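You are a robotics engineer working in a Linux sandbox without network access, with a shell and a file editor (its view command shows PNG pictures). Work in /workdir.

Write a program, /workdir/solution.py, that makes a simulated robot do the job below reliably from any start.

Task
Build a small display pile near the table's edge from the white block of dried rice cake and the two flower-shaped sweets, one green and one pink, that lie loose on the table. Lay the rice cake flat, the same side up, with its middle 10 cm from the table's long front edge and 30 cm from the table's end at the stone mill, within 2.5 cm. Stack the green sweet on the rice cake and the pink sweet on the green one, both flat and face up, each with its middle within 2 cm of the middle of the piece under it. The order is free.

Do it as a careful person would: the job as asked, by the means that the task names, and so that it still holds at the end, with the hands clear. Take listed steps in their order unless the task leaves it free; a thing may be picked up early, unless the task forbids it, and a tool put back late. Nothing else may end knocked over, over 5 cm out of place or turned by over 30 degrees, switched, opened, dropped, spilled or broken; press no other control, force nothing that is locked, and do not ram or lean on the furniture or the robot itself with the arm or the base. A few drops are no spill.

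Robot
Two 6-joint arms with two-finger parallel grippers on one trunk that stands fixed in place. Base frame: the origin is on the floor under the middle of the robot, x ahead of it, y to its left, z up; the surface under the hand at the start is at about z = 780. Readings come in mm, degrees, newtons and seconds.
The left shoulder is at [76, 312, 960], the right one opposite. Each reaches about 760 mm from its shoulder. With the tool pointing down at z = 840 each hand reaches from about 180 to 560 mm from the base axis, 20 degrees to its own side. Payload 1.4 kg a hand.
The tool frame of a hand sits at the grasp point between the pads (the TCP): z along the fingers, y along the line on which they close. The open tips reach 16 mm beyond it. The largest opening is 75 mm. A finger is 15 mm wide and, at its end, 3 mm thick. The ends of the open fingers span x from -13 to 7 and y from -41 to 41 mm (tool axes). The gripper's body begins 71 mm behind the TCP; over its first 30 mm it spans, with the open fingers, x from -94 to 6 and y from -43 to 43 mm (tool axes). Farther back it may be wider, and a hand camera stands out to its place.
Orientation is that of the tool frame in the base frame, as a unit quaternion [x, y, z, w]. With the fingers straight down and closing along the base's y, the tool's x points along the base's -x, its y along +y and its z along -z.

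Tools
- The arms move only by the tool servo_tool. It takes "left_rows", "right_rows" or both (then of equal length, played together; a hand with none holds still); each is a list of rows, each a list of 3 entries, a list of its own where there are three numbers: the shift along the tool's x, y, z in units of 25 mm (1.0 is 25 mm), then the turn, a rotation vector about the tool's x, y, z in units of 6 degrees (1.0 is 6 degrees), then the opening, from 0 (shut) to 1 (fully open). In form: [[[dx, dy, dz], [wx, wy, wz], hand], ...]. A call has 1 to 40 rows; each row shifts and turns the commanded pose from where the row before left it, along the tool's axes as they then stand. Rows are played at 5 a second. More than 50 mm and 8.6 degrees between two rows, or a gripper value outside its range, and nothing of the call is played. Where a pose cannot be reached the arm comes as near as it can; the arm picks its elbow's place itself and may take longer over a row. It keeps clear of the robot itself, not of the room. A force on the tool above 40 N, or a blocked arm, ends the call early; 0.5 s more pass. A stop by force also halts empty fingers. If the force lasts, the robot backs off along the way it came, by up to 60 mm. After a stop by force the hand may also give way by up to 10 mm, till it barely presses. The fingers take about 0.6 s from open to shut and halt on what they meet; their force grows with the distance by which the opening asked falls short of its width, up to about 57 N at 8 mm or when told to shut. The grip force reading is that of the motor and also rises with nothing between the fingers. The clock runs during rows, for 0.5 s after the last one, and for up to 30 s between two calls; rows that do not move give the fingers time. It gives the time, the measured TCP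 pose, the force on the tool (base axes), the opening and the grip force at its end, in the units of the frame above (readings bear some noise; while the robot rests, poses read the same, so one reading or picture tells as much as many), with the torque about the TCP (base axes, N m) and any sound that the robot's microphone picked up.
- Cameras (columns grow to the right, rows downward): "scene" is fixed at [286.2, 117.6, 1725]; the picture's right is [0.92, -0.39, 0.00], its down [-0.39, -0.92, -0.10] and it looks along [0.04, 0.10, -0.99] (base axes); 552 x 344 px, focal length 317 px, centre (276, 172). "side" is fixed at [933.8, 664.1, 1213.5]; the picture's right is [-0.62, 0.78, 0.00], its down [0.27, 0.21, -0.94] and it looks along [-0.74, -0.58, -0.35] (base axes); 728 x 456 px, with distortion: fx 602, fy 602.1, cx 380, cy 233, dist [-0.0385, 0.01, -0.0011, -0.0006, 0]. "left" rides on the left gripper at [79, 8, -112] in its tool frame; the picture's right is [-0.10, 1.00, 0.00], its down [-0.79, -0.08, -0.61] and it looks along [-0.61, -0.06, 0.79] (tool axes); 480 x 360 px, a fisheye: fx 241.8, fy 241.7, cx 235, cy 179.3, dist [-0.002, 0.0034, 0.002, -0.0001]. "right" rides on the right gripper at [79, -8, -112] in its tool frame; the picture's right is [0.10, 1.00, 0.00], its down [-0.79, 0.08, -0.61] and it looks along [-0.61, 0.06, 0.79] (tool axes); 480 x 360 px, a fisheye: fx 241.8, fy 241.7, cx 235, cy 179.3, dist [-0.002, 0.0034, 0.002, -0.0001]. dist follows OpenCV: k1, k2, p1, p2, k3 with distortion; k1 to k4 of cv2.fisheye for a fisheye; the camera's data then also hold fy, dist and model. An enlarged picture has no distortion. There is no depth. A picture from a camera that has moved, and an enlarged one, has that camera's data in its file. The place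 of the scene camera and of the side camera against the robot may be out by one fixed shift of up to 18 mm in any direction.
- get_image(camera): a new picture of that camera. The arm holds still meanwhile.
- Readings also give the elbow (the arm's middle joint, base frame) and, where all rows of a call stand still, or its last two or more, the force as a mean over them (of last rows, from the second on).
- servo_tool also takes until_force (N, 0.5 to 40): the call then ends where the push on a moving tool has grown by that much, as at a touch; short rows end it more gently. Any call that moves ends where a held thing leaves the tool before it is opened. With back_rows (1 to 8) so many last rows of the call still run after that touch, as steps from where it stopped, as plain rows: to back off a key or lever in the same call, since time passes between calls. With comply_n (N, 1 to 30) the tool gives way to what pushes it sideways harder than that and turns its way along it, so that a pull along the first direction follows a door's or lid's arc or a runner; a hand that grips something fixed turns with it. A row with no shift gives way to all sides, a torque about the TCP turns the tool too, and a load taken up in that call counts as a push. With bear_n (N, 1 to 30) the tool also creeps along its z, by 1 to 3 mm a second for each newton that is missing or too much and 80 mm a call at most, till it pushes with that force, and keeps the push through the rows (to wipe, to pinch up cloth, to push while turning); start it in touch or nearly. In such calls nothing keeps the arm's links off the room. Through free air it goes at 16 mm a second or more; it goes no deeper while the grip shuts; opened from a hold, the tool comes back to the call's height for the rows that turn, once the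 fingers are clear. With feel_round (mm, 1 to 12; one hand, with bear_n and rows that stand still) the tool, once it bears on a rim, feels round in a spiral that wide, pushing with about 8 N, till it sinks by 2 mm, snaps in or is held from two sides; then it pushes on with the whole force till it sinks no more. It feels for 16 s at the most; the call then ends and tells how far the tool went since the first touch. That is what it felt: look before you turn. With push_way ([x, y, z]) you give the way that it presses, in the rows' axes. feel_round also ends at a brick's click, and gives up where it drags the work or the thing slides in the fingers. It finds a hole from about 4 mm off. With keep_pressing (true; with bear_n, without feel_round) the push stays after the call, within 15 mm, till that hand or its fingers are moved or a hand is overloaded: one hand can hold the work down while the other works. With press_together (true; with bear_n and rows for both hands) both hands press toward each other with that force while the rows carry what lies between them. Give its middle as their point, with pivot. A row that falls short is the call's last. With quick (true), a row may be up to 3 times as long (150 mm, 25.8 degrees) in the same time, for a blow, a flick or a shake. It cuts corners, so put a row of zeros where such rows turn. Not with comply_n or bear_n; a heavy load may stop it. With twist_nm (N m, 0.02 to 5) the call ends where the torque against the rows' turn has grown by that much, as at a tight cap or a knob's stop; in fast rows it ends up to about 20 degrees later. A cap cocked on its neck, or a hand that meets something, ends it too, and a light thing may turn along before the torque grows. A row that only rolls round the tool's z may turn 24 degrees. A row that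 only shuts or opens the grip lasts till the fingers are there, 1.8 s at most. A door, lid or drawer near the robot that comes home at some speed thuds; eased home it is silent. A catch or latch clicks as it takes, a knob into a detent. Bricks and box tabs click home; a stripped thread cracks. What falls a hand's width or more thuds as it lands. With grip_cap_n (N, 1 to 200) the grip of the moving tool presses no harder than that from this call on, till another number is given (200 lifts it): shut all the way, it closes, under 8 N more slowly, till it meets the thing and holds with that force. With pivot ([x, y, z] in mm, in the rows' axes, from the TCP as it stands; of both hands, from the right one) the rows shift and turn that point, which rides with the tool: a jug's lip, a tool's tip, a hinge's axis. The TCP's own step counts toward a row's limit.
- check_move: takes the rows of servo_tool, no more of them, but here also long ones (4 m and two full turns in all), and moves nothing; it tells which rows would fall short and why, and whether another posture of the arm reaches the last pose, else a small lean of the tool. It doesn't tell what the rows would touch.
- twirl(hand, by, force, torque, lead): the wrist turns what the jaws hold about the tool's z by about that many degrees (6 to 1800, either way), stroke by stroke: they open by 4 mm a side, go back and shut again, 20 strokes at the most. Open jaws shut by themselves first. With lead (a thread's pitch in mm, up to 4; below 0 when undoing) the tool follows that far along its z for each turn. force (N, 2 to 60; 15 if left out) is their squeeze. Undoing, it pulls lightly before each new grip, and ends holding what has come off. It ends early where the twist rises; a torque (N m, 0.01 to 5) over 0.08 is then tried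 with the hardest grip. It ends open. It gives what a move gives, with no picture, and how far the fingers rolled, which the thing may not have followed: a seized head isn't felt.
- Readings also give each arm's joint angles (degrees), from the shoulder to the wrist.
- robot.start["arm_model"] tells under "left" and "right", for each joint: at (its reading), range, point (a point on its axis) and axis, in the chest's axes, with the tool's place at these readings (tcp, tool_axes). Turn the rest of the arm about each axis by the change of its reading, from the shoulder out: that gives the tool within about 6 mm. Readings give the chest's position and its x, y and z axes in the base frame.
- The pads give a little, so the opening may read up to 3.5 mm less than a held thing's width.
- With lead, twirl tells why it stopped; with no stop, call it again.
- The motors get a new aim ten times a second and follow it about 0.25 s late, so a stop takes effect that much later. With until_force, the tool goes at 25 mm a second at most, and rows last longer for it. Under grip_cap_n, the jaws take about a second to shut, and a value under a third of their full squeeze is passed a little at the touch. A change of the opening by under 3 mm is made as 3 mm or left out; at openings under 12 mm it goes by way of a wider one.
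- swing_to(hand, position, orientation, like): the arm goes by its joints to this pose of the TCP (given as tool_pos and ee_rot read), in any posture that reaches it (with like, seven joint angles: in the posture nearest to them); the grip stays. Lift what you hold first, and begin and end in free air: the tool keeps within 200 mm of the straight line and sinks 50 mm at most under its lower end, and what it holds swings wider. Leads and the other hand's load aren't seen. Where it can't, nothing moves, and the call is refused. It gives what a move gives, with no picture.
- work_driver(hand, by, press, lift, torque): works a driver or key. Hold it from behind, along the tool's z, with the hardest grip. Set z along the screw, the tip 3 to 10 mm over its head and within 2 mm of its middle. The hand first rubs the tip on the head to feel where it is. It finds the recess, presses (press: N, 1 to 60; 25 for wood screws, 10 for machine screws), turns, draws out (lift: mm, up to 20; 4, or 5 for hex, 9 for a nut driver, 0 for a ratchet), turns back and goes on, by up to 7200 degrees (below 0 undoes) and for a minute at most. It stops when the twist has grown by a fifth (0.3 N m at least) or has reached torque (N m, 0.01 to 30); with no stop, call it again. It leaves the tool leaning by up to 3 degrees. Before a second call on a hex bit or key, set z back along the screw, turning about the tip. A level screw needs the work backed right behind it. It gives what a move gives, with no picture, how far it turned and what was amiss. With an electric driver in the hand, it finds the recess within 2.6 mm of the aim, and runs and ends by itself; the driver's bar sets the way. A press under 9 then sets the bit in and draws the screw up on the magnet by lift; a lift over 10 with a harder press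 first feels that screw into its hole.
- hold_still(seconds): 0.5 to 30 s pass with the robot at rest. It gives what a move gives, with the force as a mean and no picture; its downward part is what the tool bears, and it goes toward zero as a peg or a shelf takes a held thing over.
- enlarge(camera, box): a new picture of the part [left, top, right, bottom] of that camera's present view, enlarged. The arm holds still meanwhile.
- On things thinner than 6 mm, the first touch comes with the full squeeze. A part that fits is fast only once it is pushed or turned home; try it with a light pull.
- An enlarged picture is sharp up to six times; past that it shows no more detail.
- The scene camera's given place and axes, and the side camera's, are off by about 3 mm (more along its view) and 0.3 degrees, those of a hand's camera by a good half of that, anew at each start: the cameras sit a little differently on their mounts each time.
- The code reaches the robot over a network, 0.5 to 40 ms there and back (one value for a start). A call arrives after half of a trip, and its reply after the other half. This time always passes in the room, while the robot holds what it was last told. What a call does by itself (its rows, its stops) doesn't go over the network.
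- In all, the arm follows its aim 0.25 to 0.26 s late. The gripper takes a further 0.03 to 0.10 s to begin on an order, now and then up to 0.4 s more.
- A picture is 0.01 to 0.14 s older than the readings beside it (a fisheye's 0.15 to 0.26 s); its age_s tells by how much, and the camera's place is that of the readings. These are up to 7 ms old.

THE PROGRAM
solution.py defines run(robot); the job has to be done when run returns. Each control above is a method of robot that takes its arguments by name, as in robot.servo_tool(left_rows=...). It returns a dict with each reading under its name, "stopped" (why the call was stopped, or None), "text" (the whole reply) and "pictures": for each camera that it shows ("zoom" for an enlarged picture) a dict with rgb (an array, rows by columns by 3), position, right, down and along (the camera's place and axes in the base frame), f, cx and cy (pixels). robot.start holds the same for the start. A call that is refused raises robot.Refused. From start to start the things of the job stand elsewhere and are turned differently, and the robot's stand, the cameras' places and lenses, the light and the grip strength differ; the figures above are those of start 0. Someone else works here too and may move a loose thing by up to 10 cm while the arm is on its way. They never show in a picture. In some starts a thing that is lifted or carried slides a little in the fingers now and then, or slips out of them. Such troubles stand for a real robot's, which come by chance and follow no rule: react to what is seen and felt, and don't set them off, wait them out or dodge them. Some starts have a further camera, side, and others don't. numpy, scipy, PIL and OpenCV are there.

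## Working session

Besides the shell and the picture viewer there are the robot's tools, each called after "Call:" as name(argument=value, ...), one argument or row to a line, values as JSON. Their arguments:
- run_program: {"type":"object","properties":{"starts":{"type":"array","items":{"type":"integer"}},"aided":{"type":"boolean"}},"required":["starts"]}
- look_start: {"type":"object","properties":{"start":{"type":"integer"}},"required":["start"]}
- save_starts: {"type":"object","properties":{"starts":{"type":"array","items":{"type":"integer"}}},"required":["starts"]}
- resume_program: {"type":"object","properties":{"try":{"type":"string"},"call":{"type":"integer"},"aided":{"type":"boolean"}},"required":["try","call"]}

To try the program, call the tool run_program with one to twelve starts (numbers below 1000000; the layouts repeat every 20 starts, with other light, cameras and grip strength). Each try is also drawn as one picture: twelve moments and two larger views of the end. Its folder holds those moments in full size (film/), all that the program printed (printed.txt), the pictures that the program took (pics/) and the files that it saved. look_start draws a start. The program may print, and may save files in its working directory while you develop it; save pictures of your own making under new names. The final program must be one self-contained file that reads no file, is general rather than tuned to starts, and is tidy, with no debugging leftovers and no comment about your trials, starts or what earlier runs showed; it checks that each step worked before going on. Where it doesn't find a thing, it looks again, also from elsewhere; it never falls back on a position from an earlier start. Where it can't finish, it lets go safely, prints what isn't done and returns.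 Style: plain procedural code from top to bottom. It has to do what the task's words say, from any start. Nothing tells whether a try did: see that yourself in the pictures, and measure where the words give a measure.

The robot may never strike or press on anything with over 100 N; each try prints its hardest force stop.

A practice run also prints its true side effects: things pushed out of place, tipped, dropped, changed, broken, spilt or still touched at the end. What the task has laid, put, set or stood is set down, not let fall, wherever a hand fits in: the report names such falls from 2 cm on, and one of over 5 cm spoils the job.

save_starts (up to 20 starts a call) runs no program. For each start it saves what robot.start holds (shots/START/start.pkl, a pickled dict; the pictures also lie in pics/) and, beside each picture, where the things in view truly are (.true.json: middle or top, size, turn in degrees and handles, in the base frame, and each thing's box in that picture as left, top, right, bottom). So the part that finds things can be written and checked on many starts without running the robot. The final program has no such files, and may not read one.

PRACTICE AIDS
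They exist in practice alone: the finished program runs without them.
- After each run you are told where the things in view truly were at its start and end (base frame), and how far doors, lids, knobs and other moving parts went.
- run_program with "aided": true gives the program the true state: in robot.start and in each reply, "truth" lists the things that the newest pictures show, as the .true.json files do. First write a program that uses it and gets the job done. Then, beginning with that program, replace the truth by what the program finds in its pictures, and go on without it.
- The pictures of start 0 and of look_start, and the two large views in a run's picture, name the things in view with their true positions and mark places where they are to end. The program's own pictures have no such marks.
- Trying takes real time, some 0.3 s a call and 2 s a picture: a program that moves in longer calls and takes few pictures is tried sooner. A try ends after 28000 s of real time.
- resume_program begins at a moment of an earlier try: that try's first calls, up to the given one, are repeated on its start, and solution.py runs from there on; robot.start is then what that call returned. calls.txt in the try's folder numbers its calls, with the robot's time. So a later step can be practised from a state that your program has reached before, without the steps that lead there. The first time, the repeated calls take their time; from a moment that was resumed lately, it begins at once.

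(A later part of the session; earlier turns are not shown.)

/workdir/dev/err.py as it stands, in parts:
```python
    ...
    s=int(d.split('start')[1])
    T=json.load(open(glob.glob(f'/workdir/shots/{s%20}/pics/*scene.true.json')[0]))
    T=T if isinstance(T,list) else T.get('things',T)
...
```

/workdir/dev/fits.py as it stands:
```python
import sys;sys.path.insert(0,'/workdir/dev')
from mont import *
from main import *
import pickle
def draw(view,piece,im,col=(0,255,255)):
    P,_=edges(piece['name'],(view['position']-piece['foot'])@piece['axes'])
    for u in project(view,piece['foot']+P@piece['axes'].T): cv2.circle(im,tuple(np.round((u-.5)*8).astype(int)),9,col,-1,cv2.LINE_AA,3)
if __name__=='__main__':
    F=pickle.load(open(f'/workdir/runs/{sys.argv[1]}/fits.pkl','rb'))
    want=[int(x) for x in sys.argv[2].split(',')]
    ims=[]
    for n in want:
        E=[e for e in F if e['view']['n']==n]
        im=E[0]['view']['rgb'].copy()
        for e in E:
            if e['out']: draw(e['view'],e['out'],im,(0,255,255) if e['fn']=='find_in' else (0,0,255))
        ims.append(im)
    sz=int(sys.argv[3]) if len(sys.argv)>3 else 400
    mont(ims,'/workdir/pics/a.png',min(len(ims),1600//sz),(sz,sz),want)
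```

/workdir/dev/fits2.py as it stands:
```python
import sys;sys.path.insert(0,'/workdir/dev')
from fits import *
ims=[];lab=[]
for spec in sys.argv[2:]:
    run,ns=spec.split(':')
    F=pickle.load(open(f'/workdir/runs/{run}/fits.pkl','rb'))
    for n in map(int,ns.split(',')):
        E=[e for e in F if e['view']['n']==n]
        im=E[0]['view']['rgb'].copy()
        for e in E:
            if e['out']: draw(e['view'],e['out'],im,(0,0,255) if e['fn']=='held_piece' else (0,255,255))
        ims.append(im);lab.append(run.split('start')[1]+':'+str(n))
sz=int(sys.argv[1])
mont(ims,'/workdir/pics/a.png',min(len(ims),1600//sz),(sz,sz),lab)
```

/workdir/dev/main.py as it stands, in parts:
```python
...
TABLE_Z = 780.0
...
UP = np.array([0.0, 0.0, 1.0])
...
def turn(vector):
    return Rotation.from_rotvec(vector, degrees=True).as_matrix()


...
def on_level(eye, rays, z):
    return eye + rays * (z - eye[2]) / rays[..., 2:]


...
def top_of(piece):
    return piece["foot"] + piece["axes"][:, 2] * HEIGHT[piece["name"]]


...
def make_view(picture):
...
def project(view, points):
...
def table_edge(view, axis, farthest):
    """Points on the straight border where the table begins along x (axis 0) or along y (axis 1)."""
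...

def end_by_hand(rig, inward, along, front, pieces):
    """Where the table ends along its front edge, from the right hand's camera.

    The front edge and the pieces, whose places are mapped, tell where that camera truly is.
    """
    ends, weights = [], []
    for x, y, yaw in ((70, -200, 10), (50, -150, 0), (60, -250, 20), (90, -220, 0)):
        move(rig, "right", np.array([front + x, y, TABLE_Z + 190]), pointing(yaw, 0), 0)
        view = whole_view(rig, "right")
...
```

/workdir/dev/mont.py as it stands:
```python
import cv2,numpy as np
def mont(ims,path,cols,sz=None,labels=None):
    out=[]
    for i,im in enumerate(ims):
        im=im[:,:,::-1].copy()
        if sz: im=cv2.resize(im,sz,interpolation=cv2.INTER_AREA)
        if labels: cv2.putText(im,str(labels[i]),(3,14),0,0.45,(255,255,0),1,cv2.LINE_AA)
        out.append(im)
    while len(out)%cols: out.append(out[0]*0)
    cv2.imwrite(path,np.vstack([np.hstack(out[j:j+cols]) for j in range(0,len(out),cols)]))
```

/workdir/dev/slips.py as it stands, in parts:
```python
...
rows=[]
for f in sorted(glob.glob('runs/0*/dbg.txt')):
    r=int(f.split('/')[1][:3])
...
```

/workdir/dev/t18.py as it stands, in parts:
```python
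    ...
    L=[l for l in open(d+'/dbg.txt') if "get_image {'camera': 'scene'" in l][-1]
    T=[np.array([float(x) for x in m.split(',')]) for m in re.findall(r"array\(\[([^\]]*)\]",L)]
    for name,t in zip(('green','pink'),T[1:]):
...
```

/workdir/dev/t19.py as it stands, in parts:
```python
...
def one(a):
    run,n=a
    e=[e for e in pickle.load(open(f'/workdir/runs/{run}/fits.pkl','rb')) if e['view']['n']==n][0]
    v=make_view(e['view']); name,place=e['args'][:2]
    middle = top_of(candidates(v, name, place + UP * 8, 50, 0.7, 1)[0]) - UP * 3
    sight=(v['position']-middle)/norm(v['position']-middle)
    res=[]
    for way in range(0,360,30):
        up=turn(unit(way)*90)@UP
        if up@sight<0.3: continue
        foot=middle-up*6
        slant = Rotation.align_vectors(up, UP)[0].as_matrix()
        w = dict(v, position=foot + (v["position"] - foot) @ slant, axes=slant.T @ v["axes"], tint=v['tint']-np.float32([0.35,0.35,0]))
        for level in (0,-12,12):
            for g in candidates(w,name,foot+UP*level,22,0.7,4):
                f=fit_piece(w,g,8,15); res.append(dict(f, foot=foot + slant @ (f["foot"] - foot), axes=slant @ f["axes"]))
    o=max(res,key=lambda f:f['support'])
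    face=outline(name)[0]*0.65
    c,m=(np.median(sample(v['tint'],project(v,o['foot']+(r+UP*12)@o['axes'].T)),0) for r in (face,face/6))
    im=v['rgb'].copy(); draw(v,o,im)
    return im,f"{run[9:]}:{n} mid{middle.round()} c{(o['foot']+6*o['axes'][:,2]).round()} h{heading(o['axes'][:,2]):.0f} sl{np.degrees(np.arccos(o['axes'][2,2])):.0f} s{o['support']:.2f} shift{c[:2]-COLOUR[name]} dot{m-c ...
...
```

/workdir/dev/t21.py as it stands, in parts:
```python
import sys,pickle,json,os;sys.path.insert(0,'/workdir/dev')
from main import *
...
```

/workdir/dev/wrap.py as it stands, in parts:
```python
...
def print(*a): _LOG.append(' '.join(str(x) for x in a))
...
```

```bash
cd /workdir && python dev/fits2.py 400 030_start714:127,128,129,130,131,132,133,5; ls runs/030_start714/pics | sed -n 1,400p | grep -c .
```

```text
336
```

View /workdir/pics/a.png

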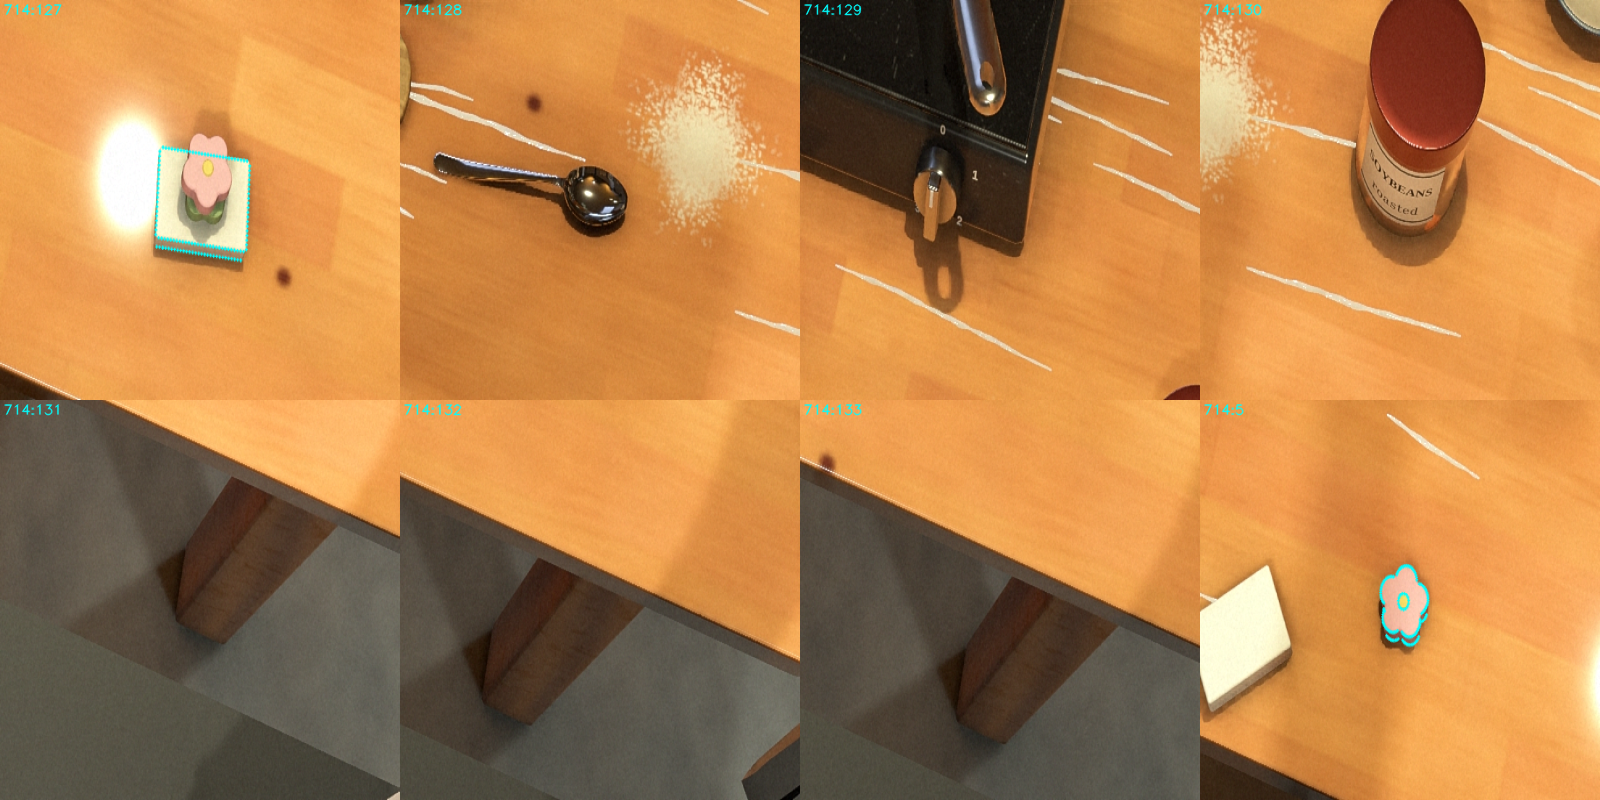

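```bash
cd /workdir && ls runs/030_start716/pics | head -24; cat runs/030_start716/pics/008_right.json | head -c 900; echo; cat > /tmp/ebh.py <<'E'
import sys;sys.path.insert(0,'/workdir/dev')
import glob,pickle,json,re,numpy as np
from PIL import Image
from main import *
np.set_printoptions(suppress=True,precision=1,linewidth=200)
data=[]
for f in sorted(glob.glob('runs/0*/dbg.txt')):
    d=f[:-8]; r=int(f.split('/')[1][:3])
    t=open(f).read()
    if r<17 or 'end_by_hand' not in t: continue
    L=t[:t.index('> end_by_hand')].split('\n')
    F=pickle.load(open(d+'/fits.pkl','rb'))
    ns=[int(re.match(r'#(\d+)',l).group(1)) for l in L if "get_image {'camera': 'right'}" in l]
    n0=[l for l in L if "get_image {'camera': 'scene'}" in l][-1]
    tr=[np.array(x.split(','),float) for x in re.findall(r"array\(\[([^\]]*)\]",n0)]
    s=int(d.split('start')[1])
    T=json.load(open(glob.glob(f'shots/{s%20}/pics/*scene.true.json')[0])); T=T if isinstance(T,list) else T.get('things',T)
    strip=[x for x in T if 'strip' in x['name']][0]; c=strip.get('top',strip.get('centre'))
    mapped={e['out']['name']:e['out'] for e in F if e['view']['n']<ns[0] and e['out'] and e['out']['support']>.6}
    def load(n,cam):
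        p=glob.glob(f'{d}/pics/{n:03d}_{cam}.json')[0]; v=json.load(open(p)); v['rgb']=np.array(Image.open(p[:-4]+'png').convert('RGB')); return v
    views=[(load(n,'right'),[e['out'] for e in F if n<e['view']['n']<=n+3 and e['out']]) for n in ns]
    data.append(dict(d=d,true=tr,front=c[0]-140,end=c[1]-750,mapped=mapped,views=views,scene=load(int(re.match(r'#(\d+)',n0).group(1)),'scene')))
pickle.dump(data,open('/tmp/ebh.pkl','wb')); print(len(data))
E
python /tmp/ebh.py
```

```text
000_left.json
000_left.png
000_right.json
000_right.png
000_scene.json
000_scene.png
000_side.json
000_side.png
004_scene.json
004_scene.png
005_zoom.json
005_zoom.png
006_zoom.json
006_zoom.png
007_zoom.json
007_zoom.png
010_right.json
010_right.png
011_zoom.json
011_zoom.png
012_zoom.json
012_zoom.png
013_zoom.json
013_zoom.png
cat: runs/030_start716/pics/008_right.json: No such file or directory
Traceback (most recent call last):
  File "/tmp/ebh.py", line 22, in <module>
    views=[(load(n,'right'),[e['out'] for e in F if n<e['view']['n']<=n+3 and e['out']]) for n in ns]
            ~~~~^^^^^^^^^^^
  File "/tmp/ebh.py", line 21, in load
    p=glob.glob(f'{d}/pics/{n:03d}_{cam}.json')[0]; v=json.load(open(p)); v['rgb']=np.array(Image.open(p[:-4]+'png').convert('RGB')); return v
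      ~~~~~~~~~~~~~~~~~~~~~~~~~~~~~~~~~~~~~~~~~^^^
IndexError: list index out of range
```

```bash
cd /workdir && head -14 runs/030_start716/calls.txt | cut -c1-120; cat runs/030_start716/pics/010_right.json | head -c 700; echo; python - <<'E'
import re
s=open('/tmp/ebh.py').read()
s=s.replace("p=glob.glob(f'{d}/pics/{n:03d}_{cam}.json')[0]","p=sorted(glob.glob(f'{d}/pics/*_{cam}.json'))[1+(ns.index(n) if cam=='right' else 0)]")
open('/tmp/ebh.py','w').write(s)
E
python /tmp/ebh.py
cat > /tmp/ebh2.py <<'E'
import sys;sys.path.insert(0,'/workdir/dev')
import pickle,numpy as np
from main import *
np.set_printoptions(suppress=True,precision=1,linewidth=200)
for D in pickle.load(open('/tmp/ebh.pkl','rb')):
    true=dict(zip(('cake','green','pink'),D['true'])); out=[]
    if len(D['true'])!=3: continue
    for v,seen in D['views']:
        v=dict(v); 
        if 'along' not in v: print(v.keys())
        view=make_view(v); front=D['front']; eye=view['position']
        fp,ep=table_edge(view,0,front+80),table_edge(view,1,front+220)
        pairs=[(top_of(s),true[s['name']]+UP*(7.5 if s['name']=='cake' else 6)) for s in seen]
        if fp is None or ep is None or not pairs: out.append(None); continue
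        def misses(p):
            def place(points,z): return on_level(eye+p[:3],(points-eye)@turn(p[3:6]).T,z)
            return np.concatenate([p[:6]/[20,20,8,5,5,5],(place(fp,TABLE_Z)[:,0]-front)*2/len(fp)**.5,(place(ep,TABLE_Z)[:,1]-p[6])*2/len(ep)**.5]+[place(s,m[2])-m for s,m in pairs])
        fit=least_squares(misses,np.r_[np.zeros(6),ep[:,1].mean()])
        out.append(f"{fit.x[6]-D['end']:.1f}±{np.linalg.inv(fit.jac.T@fit.jac)[6,6]**.5:.0f} n{len(pairs)} dz{fit.x[2]:.0f}")
    print(D['d'][5:],out)
E
python /tmp/ebh2.py
```

```text
1 2.4 s servo_tool
2 5.1 s servo_tool
3 5.1 s get_image
4 5.9 s enlarge
5 6.6 s enlarge
6 7.2 s enlarge
7 10.1 s servo_tool
8 10.1 s get_image
9 10.2 s enlarge
10 11.3 s enlarge
11 11.9 s enlarge
12 13.6 s servo_tool
13 13.6 s get_image
14 13.7 s enlarge
{"position": [309.9, -224.8, 1096.4], "right": [-0.2644, 0.9643, 0.0134], "down": [0.7576, 0.199, 0.6217], "along": [0.5968, 0.1744, -0.7831], "f": 241.8, "cx": 235.0, "cy": 179.3, "fy": 241.7, "dist": [-0.002, 0.0034, 0.002, -0.0001], "model": "fisheye", "age_s": 0.243}
23
017_start256 ['24.4±4 n3 dz-16', '4.6±6 n3 dz0', '4.4±4 n3 dz-2', '1.9±5 n3 dz2']
017_start476 ['16.6±5 n3 dz-8', '4.9±6 n3 dz-1', '3.9±4 n3 dz-2', '-4.5±5 n3 dz7']
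017_start696 ['12.4±5 n3 dz-3', '9.1±6 n3 dz0', '7.6±4 n3 dz-2', '6.6±5 n3 dz-1']
018_start218 ['10.0±5 n3 dz-14', '11.2±7 n3 dz-13', '10.5±4 n3 dz-16', '5.6±5 n3 dz-12']
018_start249 ['8.8±4 n3 dz-8', '0.7±6 n3 dz-0', '3.2±4 n3 dz-3', '-1.3±4 n3 dz1']
018_start436 ['75.8±4 n3 dz-8', '8.5±6 n3 dz-0', '7.6±4 n3 dz-5', '5.7±5 n3 dz-0']
019_start218 ['7.4±5 n3 dz-13', '9.0±7 n3 dz-11', '8.6±4 n3 dz-14', '8.6±5 n3 dz-14']
019_start249 ['5.0±5 n3 dz-4', '1.1±6 n3 dz-0', '3.2±4 n3 dz-3', '1.2±4 n3 dz-1']
019_start436 ['65.5±4 n3 dz9', '14.6±6 n3 dz-6', '9.2±4 n3 dz-6', '5.8±5 n3 dz-1']
020_start436 ['60.5±4 n3 dz11', '8.8±6 n3 dz-1', '7.3±4 n3 dz-4', '5.6±5 n3 dz-0']
021_start103 ['-0.6±3 n3 dz-3', '-0.8±4 n3 dz-2', '4.2±2 n3 dz-4', '-0.5±3 n3 dz-2']
021_start256 ['-8.8±5 n3 dz8', '5.9±6 n3 dz-0', '5.9±4 n3 dz-2', '1.2±5 n3 dz3']
021_start476 ['6.5±5 n3 dz-2', '3.3±6 n3 dz1', '2.5±4 n3 dz-1', '-1.5±5 n3 dz4']
025_start103 ['1.5±3 n3 dz-3', '-1.1±4 n3 dz-1', '1.2±2 n3 dz-4', '0.1±3 n3 dz-2']
025_start256 ['1.9±5 n3 dz2', '5.4±6 n3 dz0', '4.2±4 n3 dz-1', '4.1±5 n3 dz1']
026_start103 ['-1.3±3 n3 dz-0', '0.1±4 n3 dz-2', '0.9±2 n3 dz-4', '-0.4±3 n3 dz-2']
026_start256 ['11.4±5 n3 dz-6', '5.3±6 n3 dz0', '4.3±4 n3 dz-2', '3.1±5 n3 dz1']
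027_start709 ['4.5±5 n3 dz-7', '1.1±7 n3 dz-6', '7.4±4 n3 dz-11', '1.5±4 n3 dz-7']
030_start715 ['14.5±7 n2 dz-3', '17.2±8 n2 dz-2', '8.3±5 n2 dz-2', '1.1±3 n3 dz7']
030_start716 ['20.4±4 n3 dz-15', '10.5±6 n3 dz-6', '3.9±4 n3 dz-2', '4.1±5 n3 dz-1']
030_start717 ['3.5±5 n3 dz-6', '5.3±7 n3 dz-6', '10.8±4 n3 dz-11', '4.3±5 n3 dz-5']
030_start718 ['-0.3±6 n3 dz-9', '3.6±7 n3 dz-10', '4.5±4 n3 dz-13', '2.4±5 n3 dz-11']
030_start740 ['1.4±2 n3 dz2', '1.5±3 n3 dz3', '2.7±2 n3 dz0', '3.8±2 n3 dz1']
```

```bash
cd /workdir && cat > /tmp/ebh3.py <<'E'
import sys;sys.path.insert(0,'/workdir/dev')
import pickle,numpy as np
from mont import *
from main import *
ims=[];lab=[]
for D in pickle.load(open('/tmp/ebh.pkl','rb')):
    if D['d'][5:] not in ('030_start716','018_start218'): continue
    for k,(v,seen) in enumerate(D['views'][:3]):
        view=make_view(v); front=D['front']
        im=cv2.resize(v['rgb'],None,fx=2,fy=2,interpolation=cv2.INTER_CUBIC)
        for P,c in ((table_edge(view,0,front+80),(0,255,0)),(table_edge(view,1,front+220),(0,255,255))):
            if P is not None:
                for u in project(view,P)[::3]: cv2.circle(im,tuple(np.round(u*2*8).astype(int)),7,c,-1,cv2.LINE_AA,3)
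        ims.append(im);lab.append(D['d'][5:]+str(k))
mont(ims,'/workdir/pics/a.png',3,(640,480),lab)
E
python /tmp/ebh3.py
```

```text
(no output)
```

View /workdir/pics/a.png

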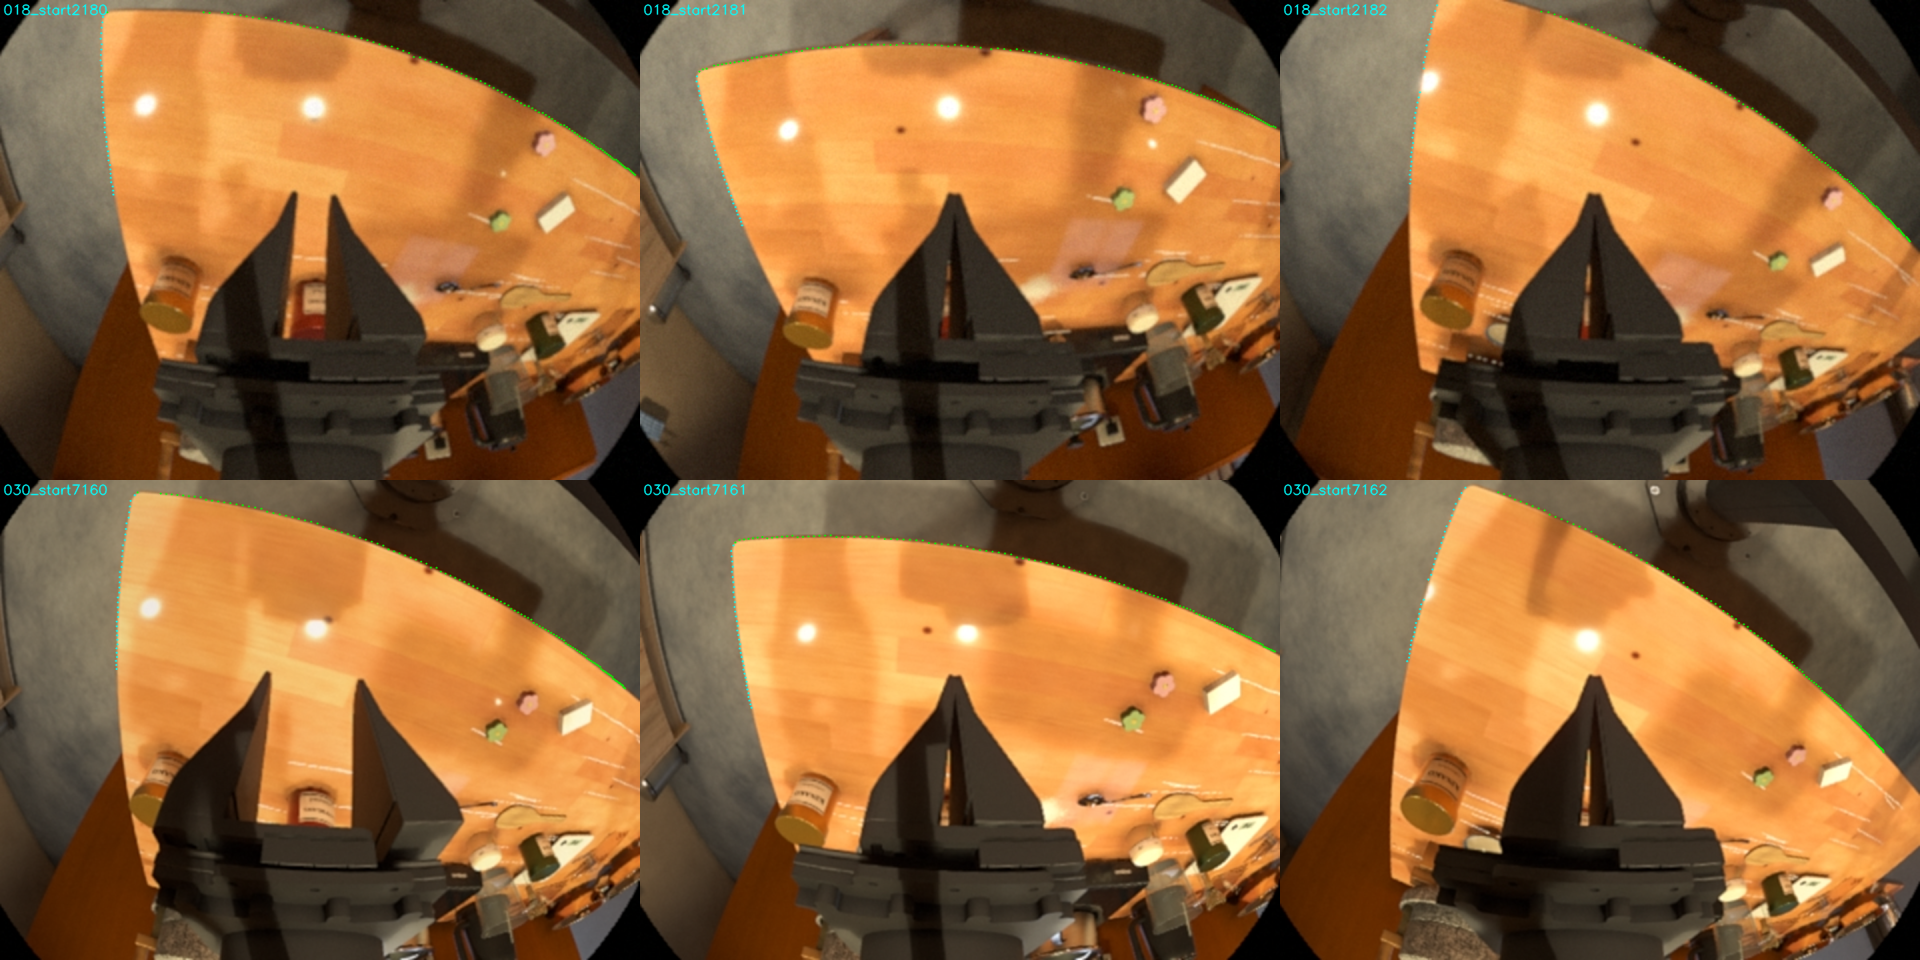

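```bash
cd /workdir; ls; ls dev; wc -l dev/main.py; sed -n 1,330p dev/main.py
```

```text
__pycache__
dev
pics
runs
shots
solution.py
start0
summ.py
build.sh
cal.pkl
calib.py
ed.py
edit1.py
err.py
fits.py
fits2.py
grip.py
grip2.py
lean.pkl
main.py
main_006.py
main_017.py
main_018.py
main_020.py
main_026.py
mont.py
p_edge.py
p_far.py
p_grip.py
score.py
shape.py
show.py
slips.py
t1.py
t10.py
t11.py
t12.py
t13.py
t14.py
t15.py
t16.py
t17.py
t18.py
t19.py
t2.py
t20.py
t21.py
t3.py
t4.py
t5.py
t6.py
t7.py
t8.py
t9.py
tc.py
v1.py
vis.py
wrap.py
957 dev/main.py
"""Pile a rice cake, a green sweet and a pink sweet near the table's front edge.

The scene camera maps the table and the pieces. A hand's camera then guides each grasp and each
setting down, since the arm's readings are only good to some centimetres. After every move the
table is mapped anew, and the next step follows from what is seen. Units: mm and degrees.

A piece is a dict with its name, its axes and its foot. Its z axis points out of the flat side that
is seen, and its foot is the middle of the other side. A sweet's face is known by its yellow dot.
"""
import itertools

import cv2
import numpy as np
from numpy.linalg import norm
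from scipy.optimize import least_squares
from scipy.spatial.transform import Rotation

TABLE_Z = 780.0
FROM_FRONT, FROM_END = 100.0, 300.0
WORK_MIDDLE, WORK_RADIUS = np.array([400.0, 40.0, TABLE_Z]), 380.0
UP = np.array([0.0, 0.0, 1.0])

HEIGHT = {"cake": 15.0, "green": 12.0, "pink": 12.0}
BEVEL = {"cake": 2.0, "green": 1.3, "pink": 1.3}
SYMMETRY = {"cake": 180, "green": 72, "pink": 72}
GRASP_STEP = {"cake": 90, "green": 36, "pink": 36}
COLOUR = {"cake": (0.1, 0.24), "green": (0.0, 0.58), "pink": (0.33, 0.2)}  # log(R/G), log(G/B)
DOT_COLOUR = np.array([0.21, 0.84])
WOOD_GLOW = np.float32([0.25, 0.2, 0.0])  # what the table's light adds to the tint of an upright side
SHADE_BELOW = 1.06  # the brightness in the tint under which colours become unsure
CAKE_HALF = np.array([30.0, 20.0])
PETAL_AT, PETAL_RADIUS, DOT_RADIUS = 9.3, 7.2, 3.5
FIXED = 0.3  # the freedom left to a fit where a tilt or a height is known

SIDE = {"left": 1, "right": -1}
PINCH = np.array([-0.5, 0.0, 11.0])  # where the pads meet a flat piece, in the tool frame
TIP = np.array([7.0, 0.0, 16.0])  # the lowest corner of a leaning finger
TIP_GAP = 2.7  # between that corner and what a piece lies on
RELEASE_GAP = 3.5  # between a sweet and its seat, which keeps the fingertips off the piece below
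CAMERA_TILT = 33.0  # between the fingers and the hand camera's sight of the pinch point
FULL_OPENING = 75.0
TILTS = (-38, -25, -15, -5, 5, 15, 22, 30, 38, 45)
GRIP_N = {"cake": 3.5, "green": 5.0, "pink": 5.0}  # the cake dents easily


# Geometry

def turn(vector):
    return Rotation.from_rotvec(vector, degrees=True).as_matrix()


def turn_of(matrix):
    return Rotation.from_matrix(matrix).as_rotvec(degrees=True)


def unit(angles):
    a = np.radians(angles)
    return np.stack([np.cos(a), np.sin(a), 0 * a], -1)


def heading(vector):
    return np.degrees(np.arctan2(vector[1], vector[0]))


def wrapped(angle, period=360.0):
    return (angle + period / 2) % period - period / 2


def on_level(eye, rays, z):
    return eye + rays * (z - eye[2]) / rays[..., 2:]


def pointing(yaw, tilt):
    """Tool axes with the fingers down, their tips leaning by tilt toward the heading yaw."""
    return turn(UP * yaw) @ turn([0, -tilt, 0]) @ np.diag([-1.0, 1.0, -1.0])


def drawn_back(point, yaw, tilt, height):
    """The place at a height above a point from which fingers of this heading and tilt point at it."""
    return point + (UP - unit(yaw) * np.tan(np.radians(tilt))) * height


def plan_grid(centre, half, step, z):
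    """A square of points on a level plane; rows run along x, columns along y."""
    ticks = np.arange(-half, half + step / 2, step)
    x, y = np.meshgrid(centre[0] + ticks, centre[1] + ticks, indexing="ij")
    return np.dstack([x, y, np.full_like(x, z)])


def top_of(piece):
    return piece["foot"] + piece["axes"][:, 2] * HEIGHT[piece["name"]]


def is_raised(piece):
    return piece["foot"][2] > TABLE_Z + 8


def is_tipped(piece):
    return piece["axes"][2, 2] < np.cos(np.radians(18))


def lies_right(piece):
    return piece["name"] == "cake" or piece["dotted"] and not is_tipped(piece)


def apart(point, other):
    return norm((point - other)[:2])


def distance_to(piece, points):
    """How far points lie outside a piece's rim, seen from above."""
    if piece["name"] == "cake":
        return norm(np.maximum(np.abs((points - piece["foot"]) @ piece["axes"])[..., :2] - CAKE_HALF, 0), axis=-1)
    return np.maximum(norm((points - piece["foot"])[..., :2], axis=-1) - PETAL_AT - PETAL_RADIUS, 0)


# Pictures

def make_view(picture):
    view = dict(picture)
    u, _, v = np.linalg.svd(np.array([picture["right"], picture["down"], picture["along"]], float).T)
    view["axes"] = u @ v
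    view["position"] = np.array(picture["position"], float)
    log = np.log(cv2.GaussianBlur(picture["rgb"].astype(np.float32), (0, 0), 0.8) + 10)
    view["tint"] = np.dstack([log[..., 0] - log[..., 1], log[..., 1] - log[..., 2], 0.25 * log.mean(2)])
    return view


def project(view, points):
    c = (points - view["position"]) @ view["axes"]
    r = np.hypot(c[..., 0], c[..., 1]) + 1e-9
    k = view.get("dist", np.zeros(4))
    if view.get("model") == "fisheye":
        a = np.arctan2(r, c[..., 2])
        a = a * (1 + k[0] * a**2 + k[1] * a**4 + k[2] * a**6 + k[3] * a**8)
    else:
        a = np.minimum(r / np.maximum(c[..., 2], 1e-3), 2.0)
        a = a * (1 + k[0] * a**2 + k[1] * a**4)
    return c[..., :2] * (a / r)[..., None] * [view["f"], view.get("fy", view["f"])] + [view["cx"], view["cy"]]


def sample(image, pixels):
    grid = (pixels - 0.5).astype(np.float32).reshape(-1, pixels.shape[-2], 2)
    out = cv2.remap(image, grid, None, cv2.INTER_LINEAR, borderMode=cv2.BORDER_REPLICATE)
    return out.reshape(pixels.shape[:-1] + image.shape[2:])


def in_picture(view, pixels):
    return np.all((pixels > 2) & (pixels < np.array(view["rgb"].shape[1::-1]) - 2), -1)


def whole_view(rig, camera):
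    return make_view(rig["robot"].get_image(camera=camera)["pictures"][camera])


def enlarged_view(rig, camera, centre, radius):
    """A new picture of what lies within a radius of a point."""
    lens = dict(rig["lenses"][camera])
    if camera in SIDE:
        pinch, axes = tool_pose(rig, camera)
        lens["position"], lens["axes"] = pinch + axes @ lens["position"], axes @ lens["axes"]
    size = np.array(lens["rgb"].shape[1::-1])
    half = np.clip(lens["f"] * np.arctan2(radius, norm(centre - lens["position"])), 32, size.min() / 2)
    middle = np.clip(project(lens, centre), half, size - half)
    box = [int(edge) for edge in np.r_[middle - half, middle + half]]
    return make_view(rig["robot"].enlarge(camera=camera, box=box)["pictures"]["zoom"])


# Finding the pieces

def outline(name):
    """Points and outward normals round a piece, in its own frame."""
    if name == "cake":
        points, normals = [], []
        for side in range(4):
            out, half = CAKE_HALF[side % 2], int(CAKE_HALF[1 - side % 2] - BEVEL[name])
            along = np.linspace(-half, half, half + 1)[:, None]
            points.append(unit(90.0 * side) * out + unit(90.0 * side + 90) * along)
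            normals.append(unit(90.0 * side) + 0 * along)
        return np.vstack(points), np.vstack(normals)
    petals = np.repeat(np.arange(5) * 72.0, 17)
    normals = unit(petals + np.tile(np.linspace(-72, 72, 17), 5))
    return unit(petals) * PETAL_AT + normals * PETAL_RADIUS, normals


def edges(name, eye):
    """Points and directions of the edges of a piece that show from a point given in its frame."""
    points, normals = outline(name)
    sight = eye - points
    facing = np.degrees(np.arctan2(np.sum(normals * sight, 1), sight[:, 2]))
    slope = np.radians(np.where(facing < 0, -facing, np.minimum(45, 4 * facing)))[:, None]
    top = points + UP * HEIGHT[name] + BEVEL[name] * (normals * (np.cos(slope) - 1) + UP * (np.sin(slope) - 1))
    bottom = points + 0.3 * BEVEL[name] * (UP - normals)
    rims = [(top, normals), (bottom[facing > 8], normals[facing > 8])]
    if name != "cake":
        ring = unit(np.arange(0, 360, 24.0))
        rims.append((ring * DOT_RADIUS + UP * (HEIGHT[name] + 0.5), ring))
    return np.vstack([rim[0] for rim in rims]), np.cross(UP, np.vstack([rim[1] for rim in rims]))


def candidates(view, name, foot, reach, step, count):
    """Likely poses of a piece within reach of a place, from its outline and colour in a plan view."""
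    grid = plan_grid(foot, reach + 45, step, foot[2] + HEIGHT[name])
    pixels = project(view, grid)
    blur = max(0.3, 0.5 * step * view["f"] / norm(foot - view["position"]))
    plan = sample(cv2.GaussianBlur(view["tint"], (0, 0), blur), pixels)
    gx, gy = np.gradient(plan, step, axis=(0, 1))
    xx, yy, xy = (gx * gx).sum(2), (gy * gy).sum(2), (gx * gy).sum(2)
    weight = in_picture(view, pixels) / (xx + yy + 0.025**2)
    fields = [cv2.GaussianBlur((f * weight).astype(np.float32), (0, 0), 0.8 / step) for f in (xx - yy, 2 * xy)]
    half = int(50 / step)
    eye = view["position"] - foot
    best, best_yaw = np.full(grid.shape[:2], -1.0), np.zeros(grid.shape[:2])
    for yaw in np.arange(0, SYMMETRY[name], 6.0):
        spin = turn(UP * yaw)
        points, directions = edges(name, eye @ spin)
        points, d = on_level(eye, points @ spin.T - eye, HEIGHT[name]), directions @ spin.T
        cells = np.clip(np.round(points[:, :2] / step).astype(int), -half, half) + half
        score = 0
        for field, w in zip(fields, (d[:, 1]**2 - d[:, 0]**2, -2 * d[:, 0] * d[:, 1])):
            kernel = np.zeros((2 * half + 1, 2 * half + 1), np.float32)
            np.add.at(kernel, tuple(cells.T), w / len(w))
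            score = score + cv2.filter2D(field, -1, kernel, borderType=cv2.BORDER_CONSTANT)
        best_yaw[score > best] = yaw
        best = np.maximum(best, score)
    best -= norm(cv2.GaussianBlur(plan, (0, 0), 4 / step)[..., :2] - COLOUR[name], axis=2)
    best[(norm(grid[..., :2] - foot[:2], axis=2) > reach) | ~in_picture(view, pixels)] = -9
    found = []
    for _ in range(count):
        cell = np.unravel_index(best.argmax(), best.shape)
        found.append({"name": name, "foot": grid[cell] - UP * HEIGHT[name], "axes": turn(UP * best_yaw[cell]),
                      "likeness": best[cell]})
        best[norm(grid - grid[cell], axis=2) < max(4, reach / 12)] = -9
    return found


def edge_shifts(view, tint, pixels, normals, span, scale):
    """How far along its normal the nearest strong edge lies from each pixel, and the trust in it."""
    offsets = np.linspace(-1.5 * span, 1.5 * span, 31)
    lines = pixels[:, None] + offsets[:, None] * normals[:, None]
    changes = [norm(sample(tint, lines + 0.7 * way[:, None]) - sample(tint, lines - 0.7 * way[:, None]), axis=2)
               for way in (normals, normals[:, ::-1] * [1, -1])]
    strength = np.maximum(changes[0] - changes[1], 0)
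    peak = (strength * np.exp(-0.5 * (offsets / span)**2)).argmax(1)
    near = strength**2 * (np.abs(offsets - offsets[peak, None]) <= max(1.0, 0.3 * scale)) + 1e-12
    contrast = strength[np.arange(len(peak)), peak]
    trust = contrast**2 / (contrast**2 + 0.02**2) * in_picture(view, pixels)
    return (near * offsets).sum(1) / near.sum(1), trust


def fit_piece(view, guess, lean, rise):
    """Pull a piece onto the edges in a picture; lean and rise say how far it may tilt and change height."""
    name, foot, axes = guess["name"], guess["foot"], guess["axes"]
    scale = view["f"] / norm(foot - view["position"])
    tint = cv2.GaussianBlur(view["tint"], (0, 0), max(0.3, 0.15 * scale))
    prior = np.diag([0.02, 0.02, 1 / rise, 1 / lean, 1 / lean, 0.05])**2
    for width in (3.0, 2.5, 2.0, 1.5, 1.2, 1.0, 0.8, 0.6, 0.6):
        points, directions = edges(name, (view["position"] - foot) @ axes)
        arms = points @ axes.T
        pixels = project(view, foot + arms)
        along = project(view, foot + arms + 0.1 * directions @ axes.T) - pixels
        normals = along[:, ::-1] * [1, -1] / norm(along, axis=1, keepdims=True)
        span = max(1.2, width * scale)
        shifts, trust = edge_shifts(view, tint, pixels, normals, span, scale)
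        moves = list(np.eye(3)) + [np.radians(np.cross(axis, arms)) for axis in np.eye(3)]
        slopes = 10 * np.stack([((project(view, foot + arms + 0.1 * m) - pixels) * normals).sum(1) for m in moves], 1)
        back = np.r_[0, 0, guess["foot"][2] - foot[2], np.degrees(np.cross(axes[:, 2], guess["axes"][:, 2]))[:2], 0]
        step = np.zeros(6)
        for sharpness in (0.8, 0.8, 0.5, 0.5):
            weights = trust / (1 + ((shifts - slopes @ step) / (span * sharpness))**2)**2 / (1 + 0.5 * width * scale)**2
            step = np.linalg.solve(slopes.T @ (slopes * weights[:, None]) + prior,
                                   slopes.T @ (weights * shifts) + prior @ back)
        foot, axes = foot + step[:3], turn(step[3:]) @ axes
    support = np.mean(trust * np.exp(-0.5 * ((shifts - slopes @ step) / max(0.6, 0.35 * scale))**2))
    face = outline(name)[0] * (0.9 if name == "cake" else 0.65)
    colour, middle = (np.median(sample(view["tint"], project(view, foot + (ring + UP * HEIGHT[name]) @ axes.T)), 0)
                      for ring in (face, face / 6))
    dot = DOT_COLOUR - COLOUR[name]
    return {"name": name, "foot": foot, "axes": axes, "support": support, "shade": max(0, SHADE_BELOW - colour[2]),
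            "off_colour": norm(colour[:2] - COLOUR[name]), "dotted": (middle - colour)[:2] @ dot > 0.22 * dot @ dot}


def best_fit(fits):
    return max(fits, key=lambda fit: fit["support"], default=None)


def find_in(view, name, foot, reach, up=UP, lean=4.0, rise=15.0):
    """The piece within reach of a place in a picture, facing about the way up, or None."""
    slant = Rotation.align_vectors(up, UP)[0].as_matrix()
    view = dict(view, position=foot + (view["position"] - foot) @ slant, axes=slant.T @ view["axes"],
                tint=view["tint"] - WOOD_GLOW * np.float32(1 - up[2]))
    levels = (0, -12, 12) if rise > 12 and reach > 20 else (0,)
    fits = [fit_piece(view, guess, lean, rise)
            for level in levels for guess in candidates(view, name, foot + UP * level, reach, 0.7, 4)]
    return best_fit(dict(fit, foot=foot + slant @ (fit["foot"] - foot), axes=slant @ fit["axes"])
                    for fit in fits if fit["support"] > 0.5 and fit["off_colour"] < 0.33 + 1.2 * fit["shade"])


def look_for(rig, camera, name, foot, reach, up=UP, lean=4.0):
    """The piece within reach of a place, from a new enlarged picture, or None."""
    view = enlarged_view(rig, camera, foot + up * HEIGHT[name] / 2, reach + (42 if name == "cake" else 26))
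    return find_in(view, name, foot, reach, up, *((FIXED, FIXED) if camera == "scene" else (lean,)))


def merit(view, piece):
    """How surely a fit is the piece: by its edges, its colour and the bare table round it."""
    wood, seen = wood_at(view, piece["foot"] + unit(np.arange(0, 360, 10.0)) * 42)
    return piece["support"] - piece["off_colour"] - 0.5 * max(0, np.mean(seen & ~wood) - 0.25)


def search(rig, camera, view, name):
    """Look closely at the likely places in a whole picture, till one of them clearly shows the piece."""
    found = []
    for guess in candidates(view, name, WORK_MIDDLE, WORK_RADIUS, 1.5, 6):
        piece = look_for(rig, camera, name, guess["foot"], 25)
        if piece and merit(view, piece) > 0.35 and lies_right(piece):
            found.append(piece)
            if merit(view, piece) > 0.52:
                break
    return max(found, key=lambda piece: merit(view, piece), default=None)


def laid_on_table(piece):
    return dict(piece, foot=np.r_[piece["foot"][:2], TABLE_Z], axes=turn(UP * heading(piece["axes"][:, 0])))


def search_by_hand(rig, name):
    """Look for a piece from above with each hand's camera."""
    for hand, x, tilt in (("right", 330, 0), ("left", 330, 0), ("right", 440, 15), ("left", 440, 15)):
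        place = np.array([x, SIDE[hand] * 130, TABLE_Z + 170])
```

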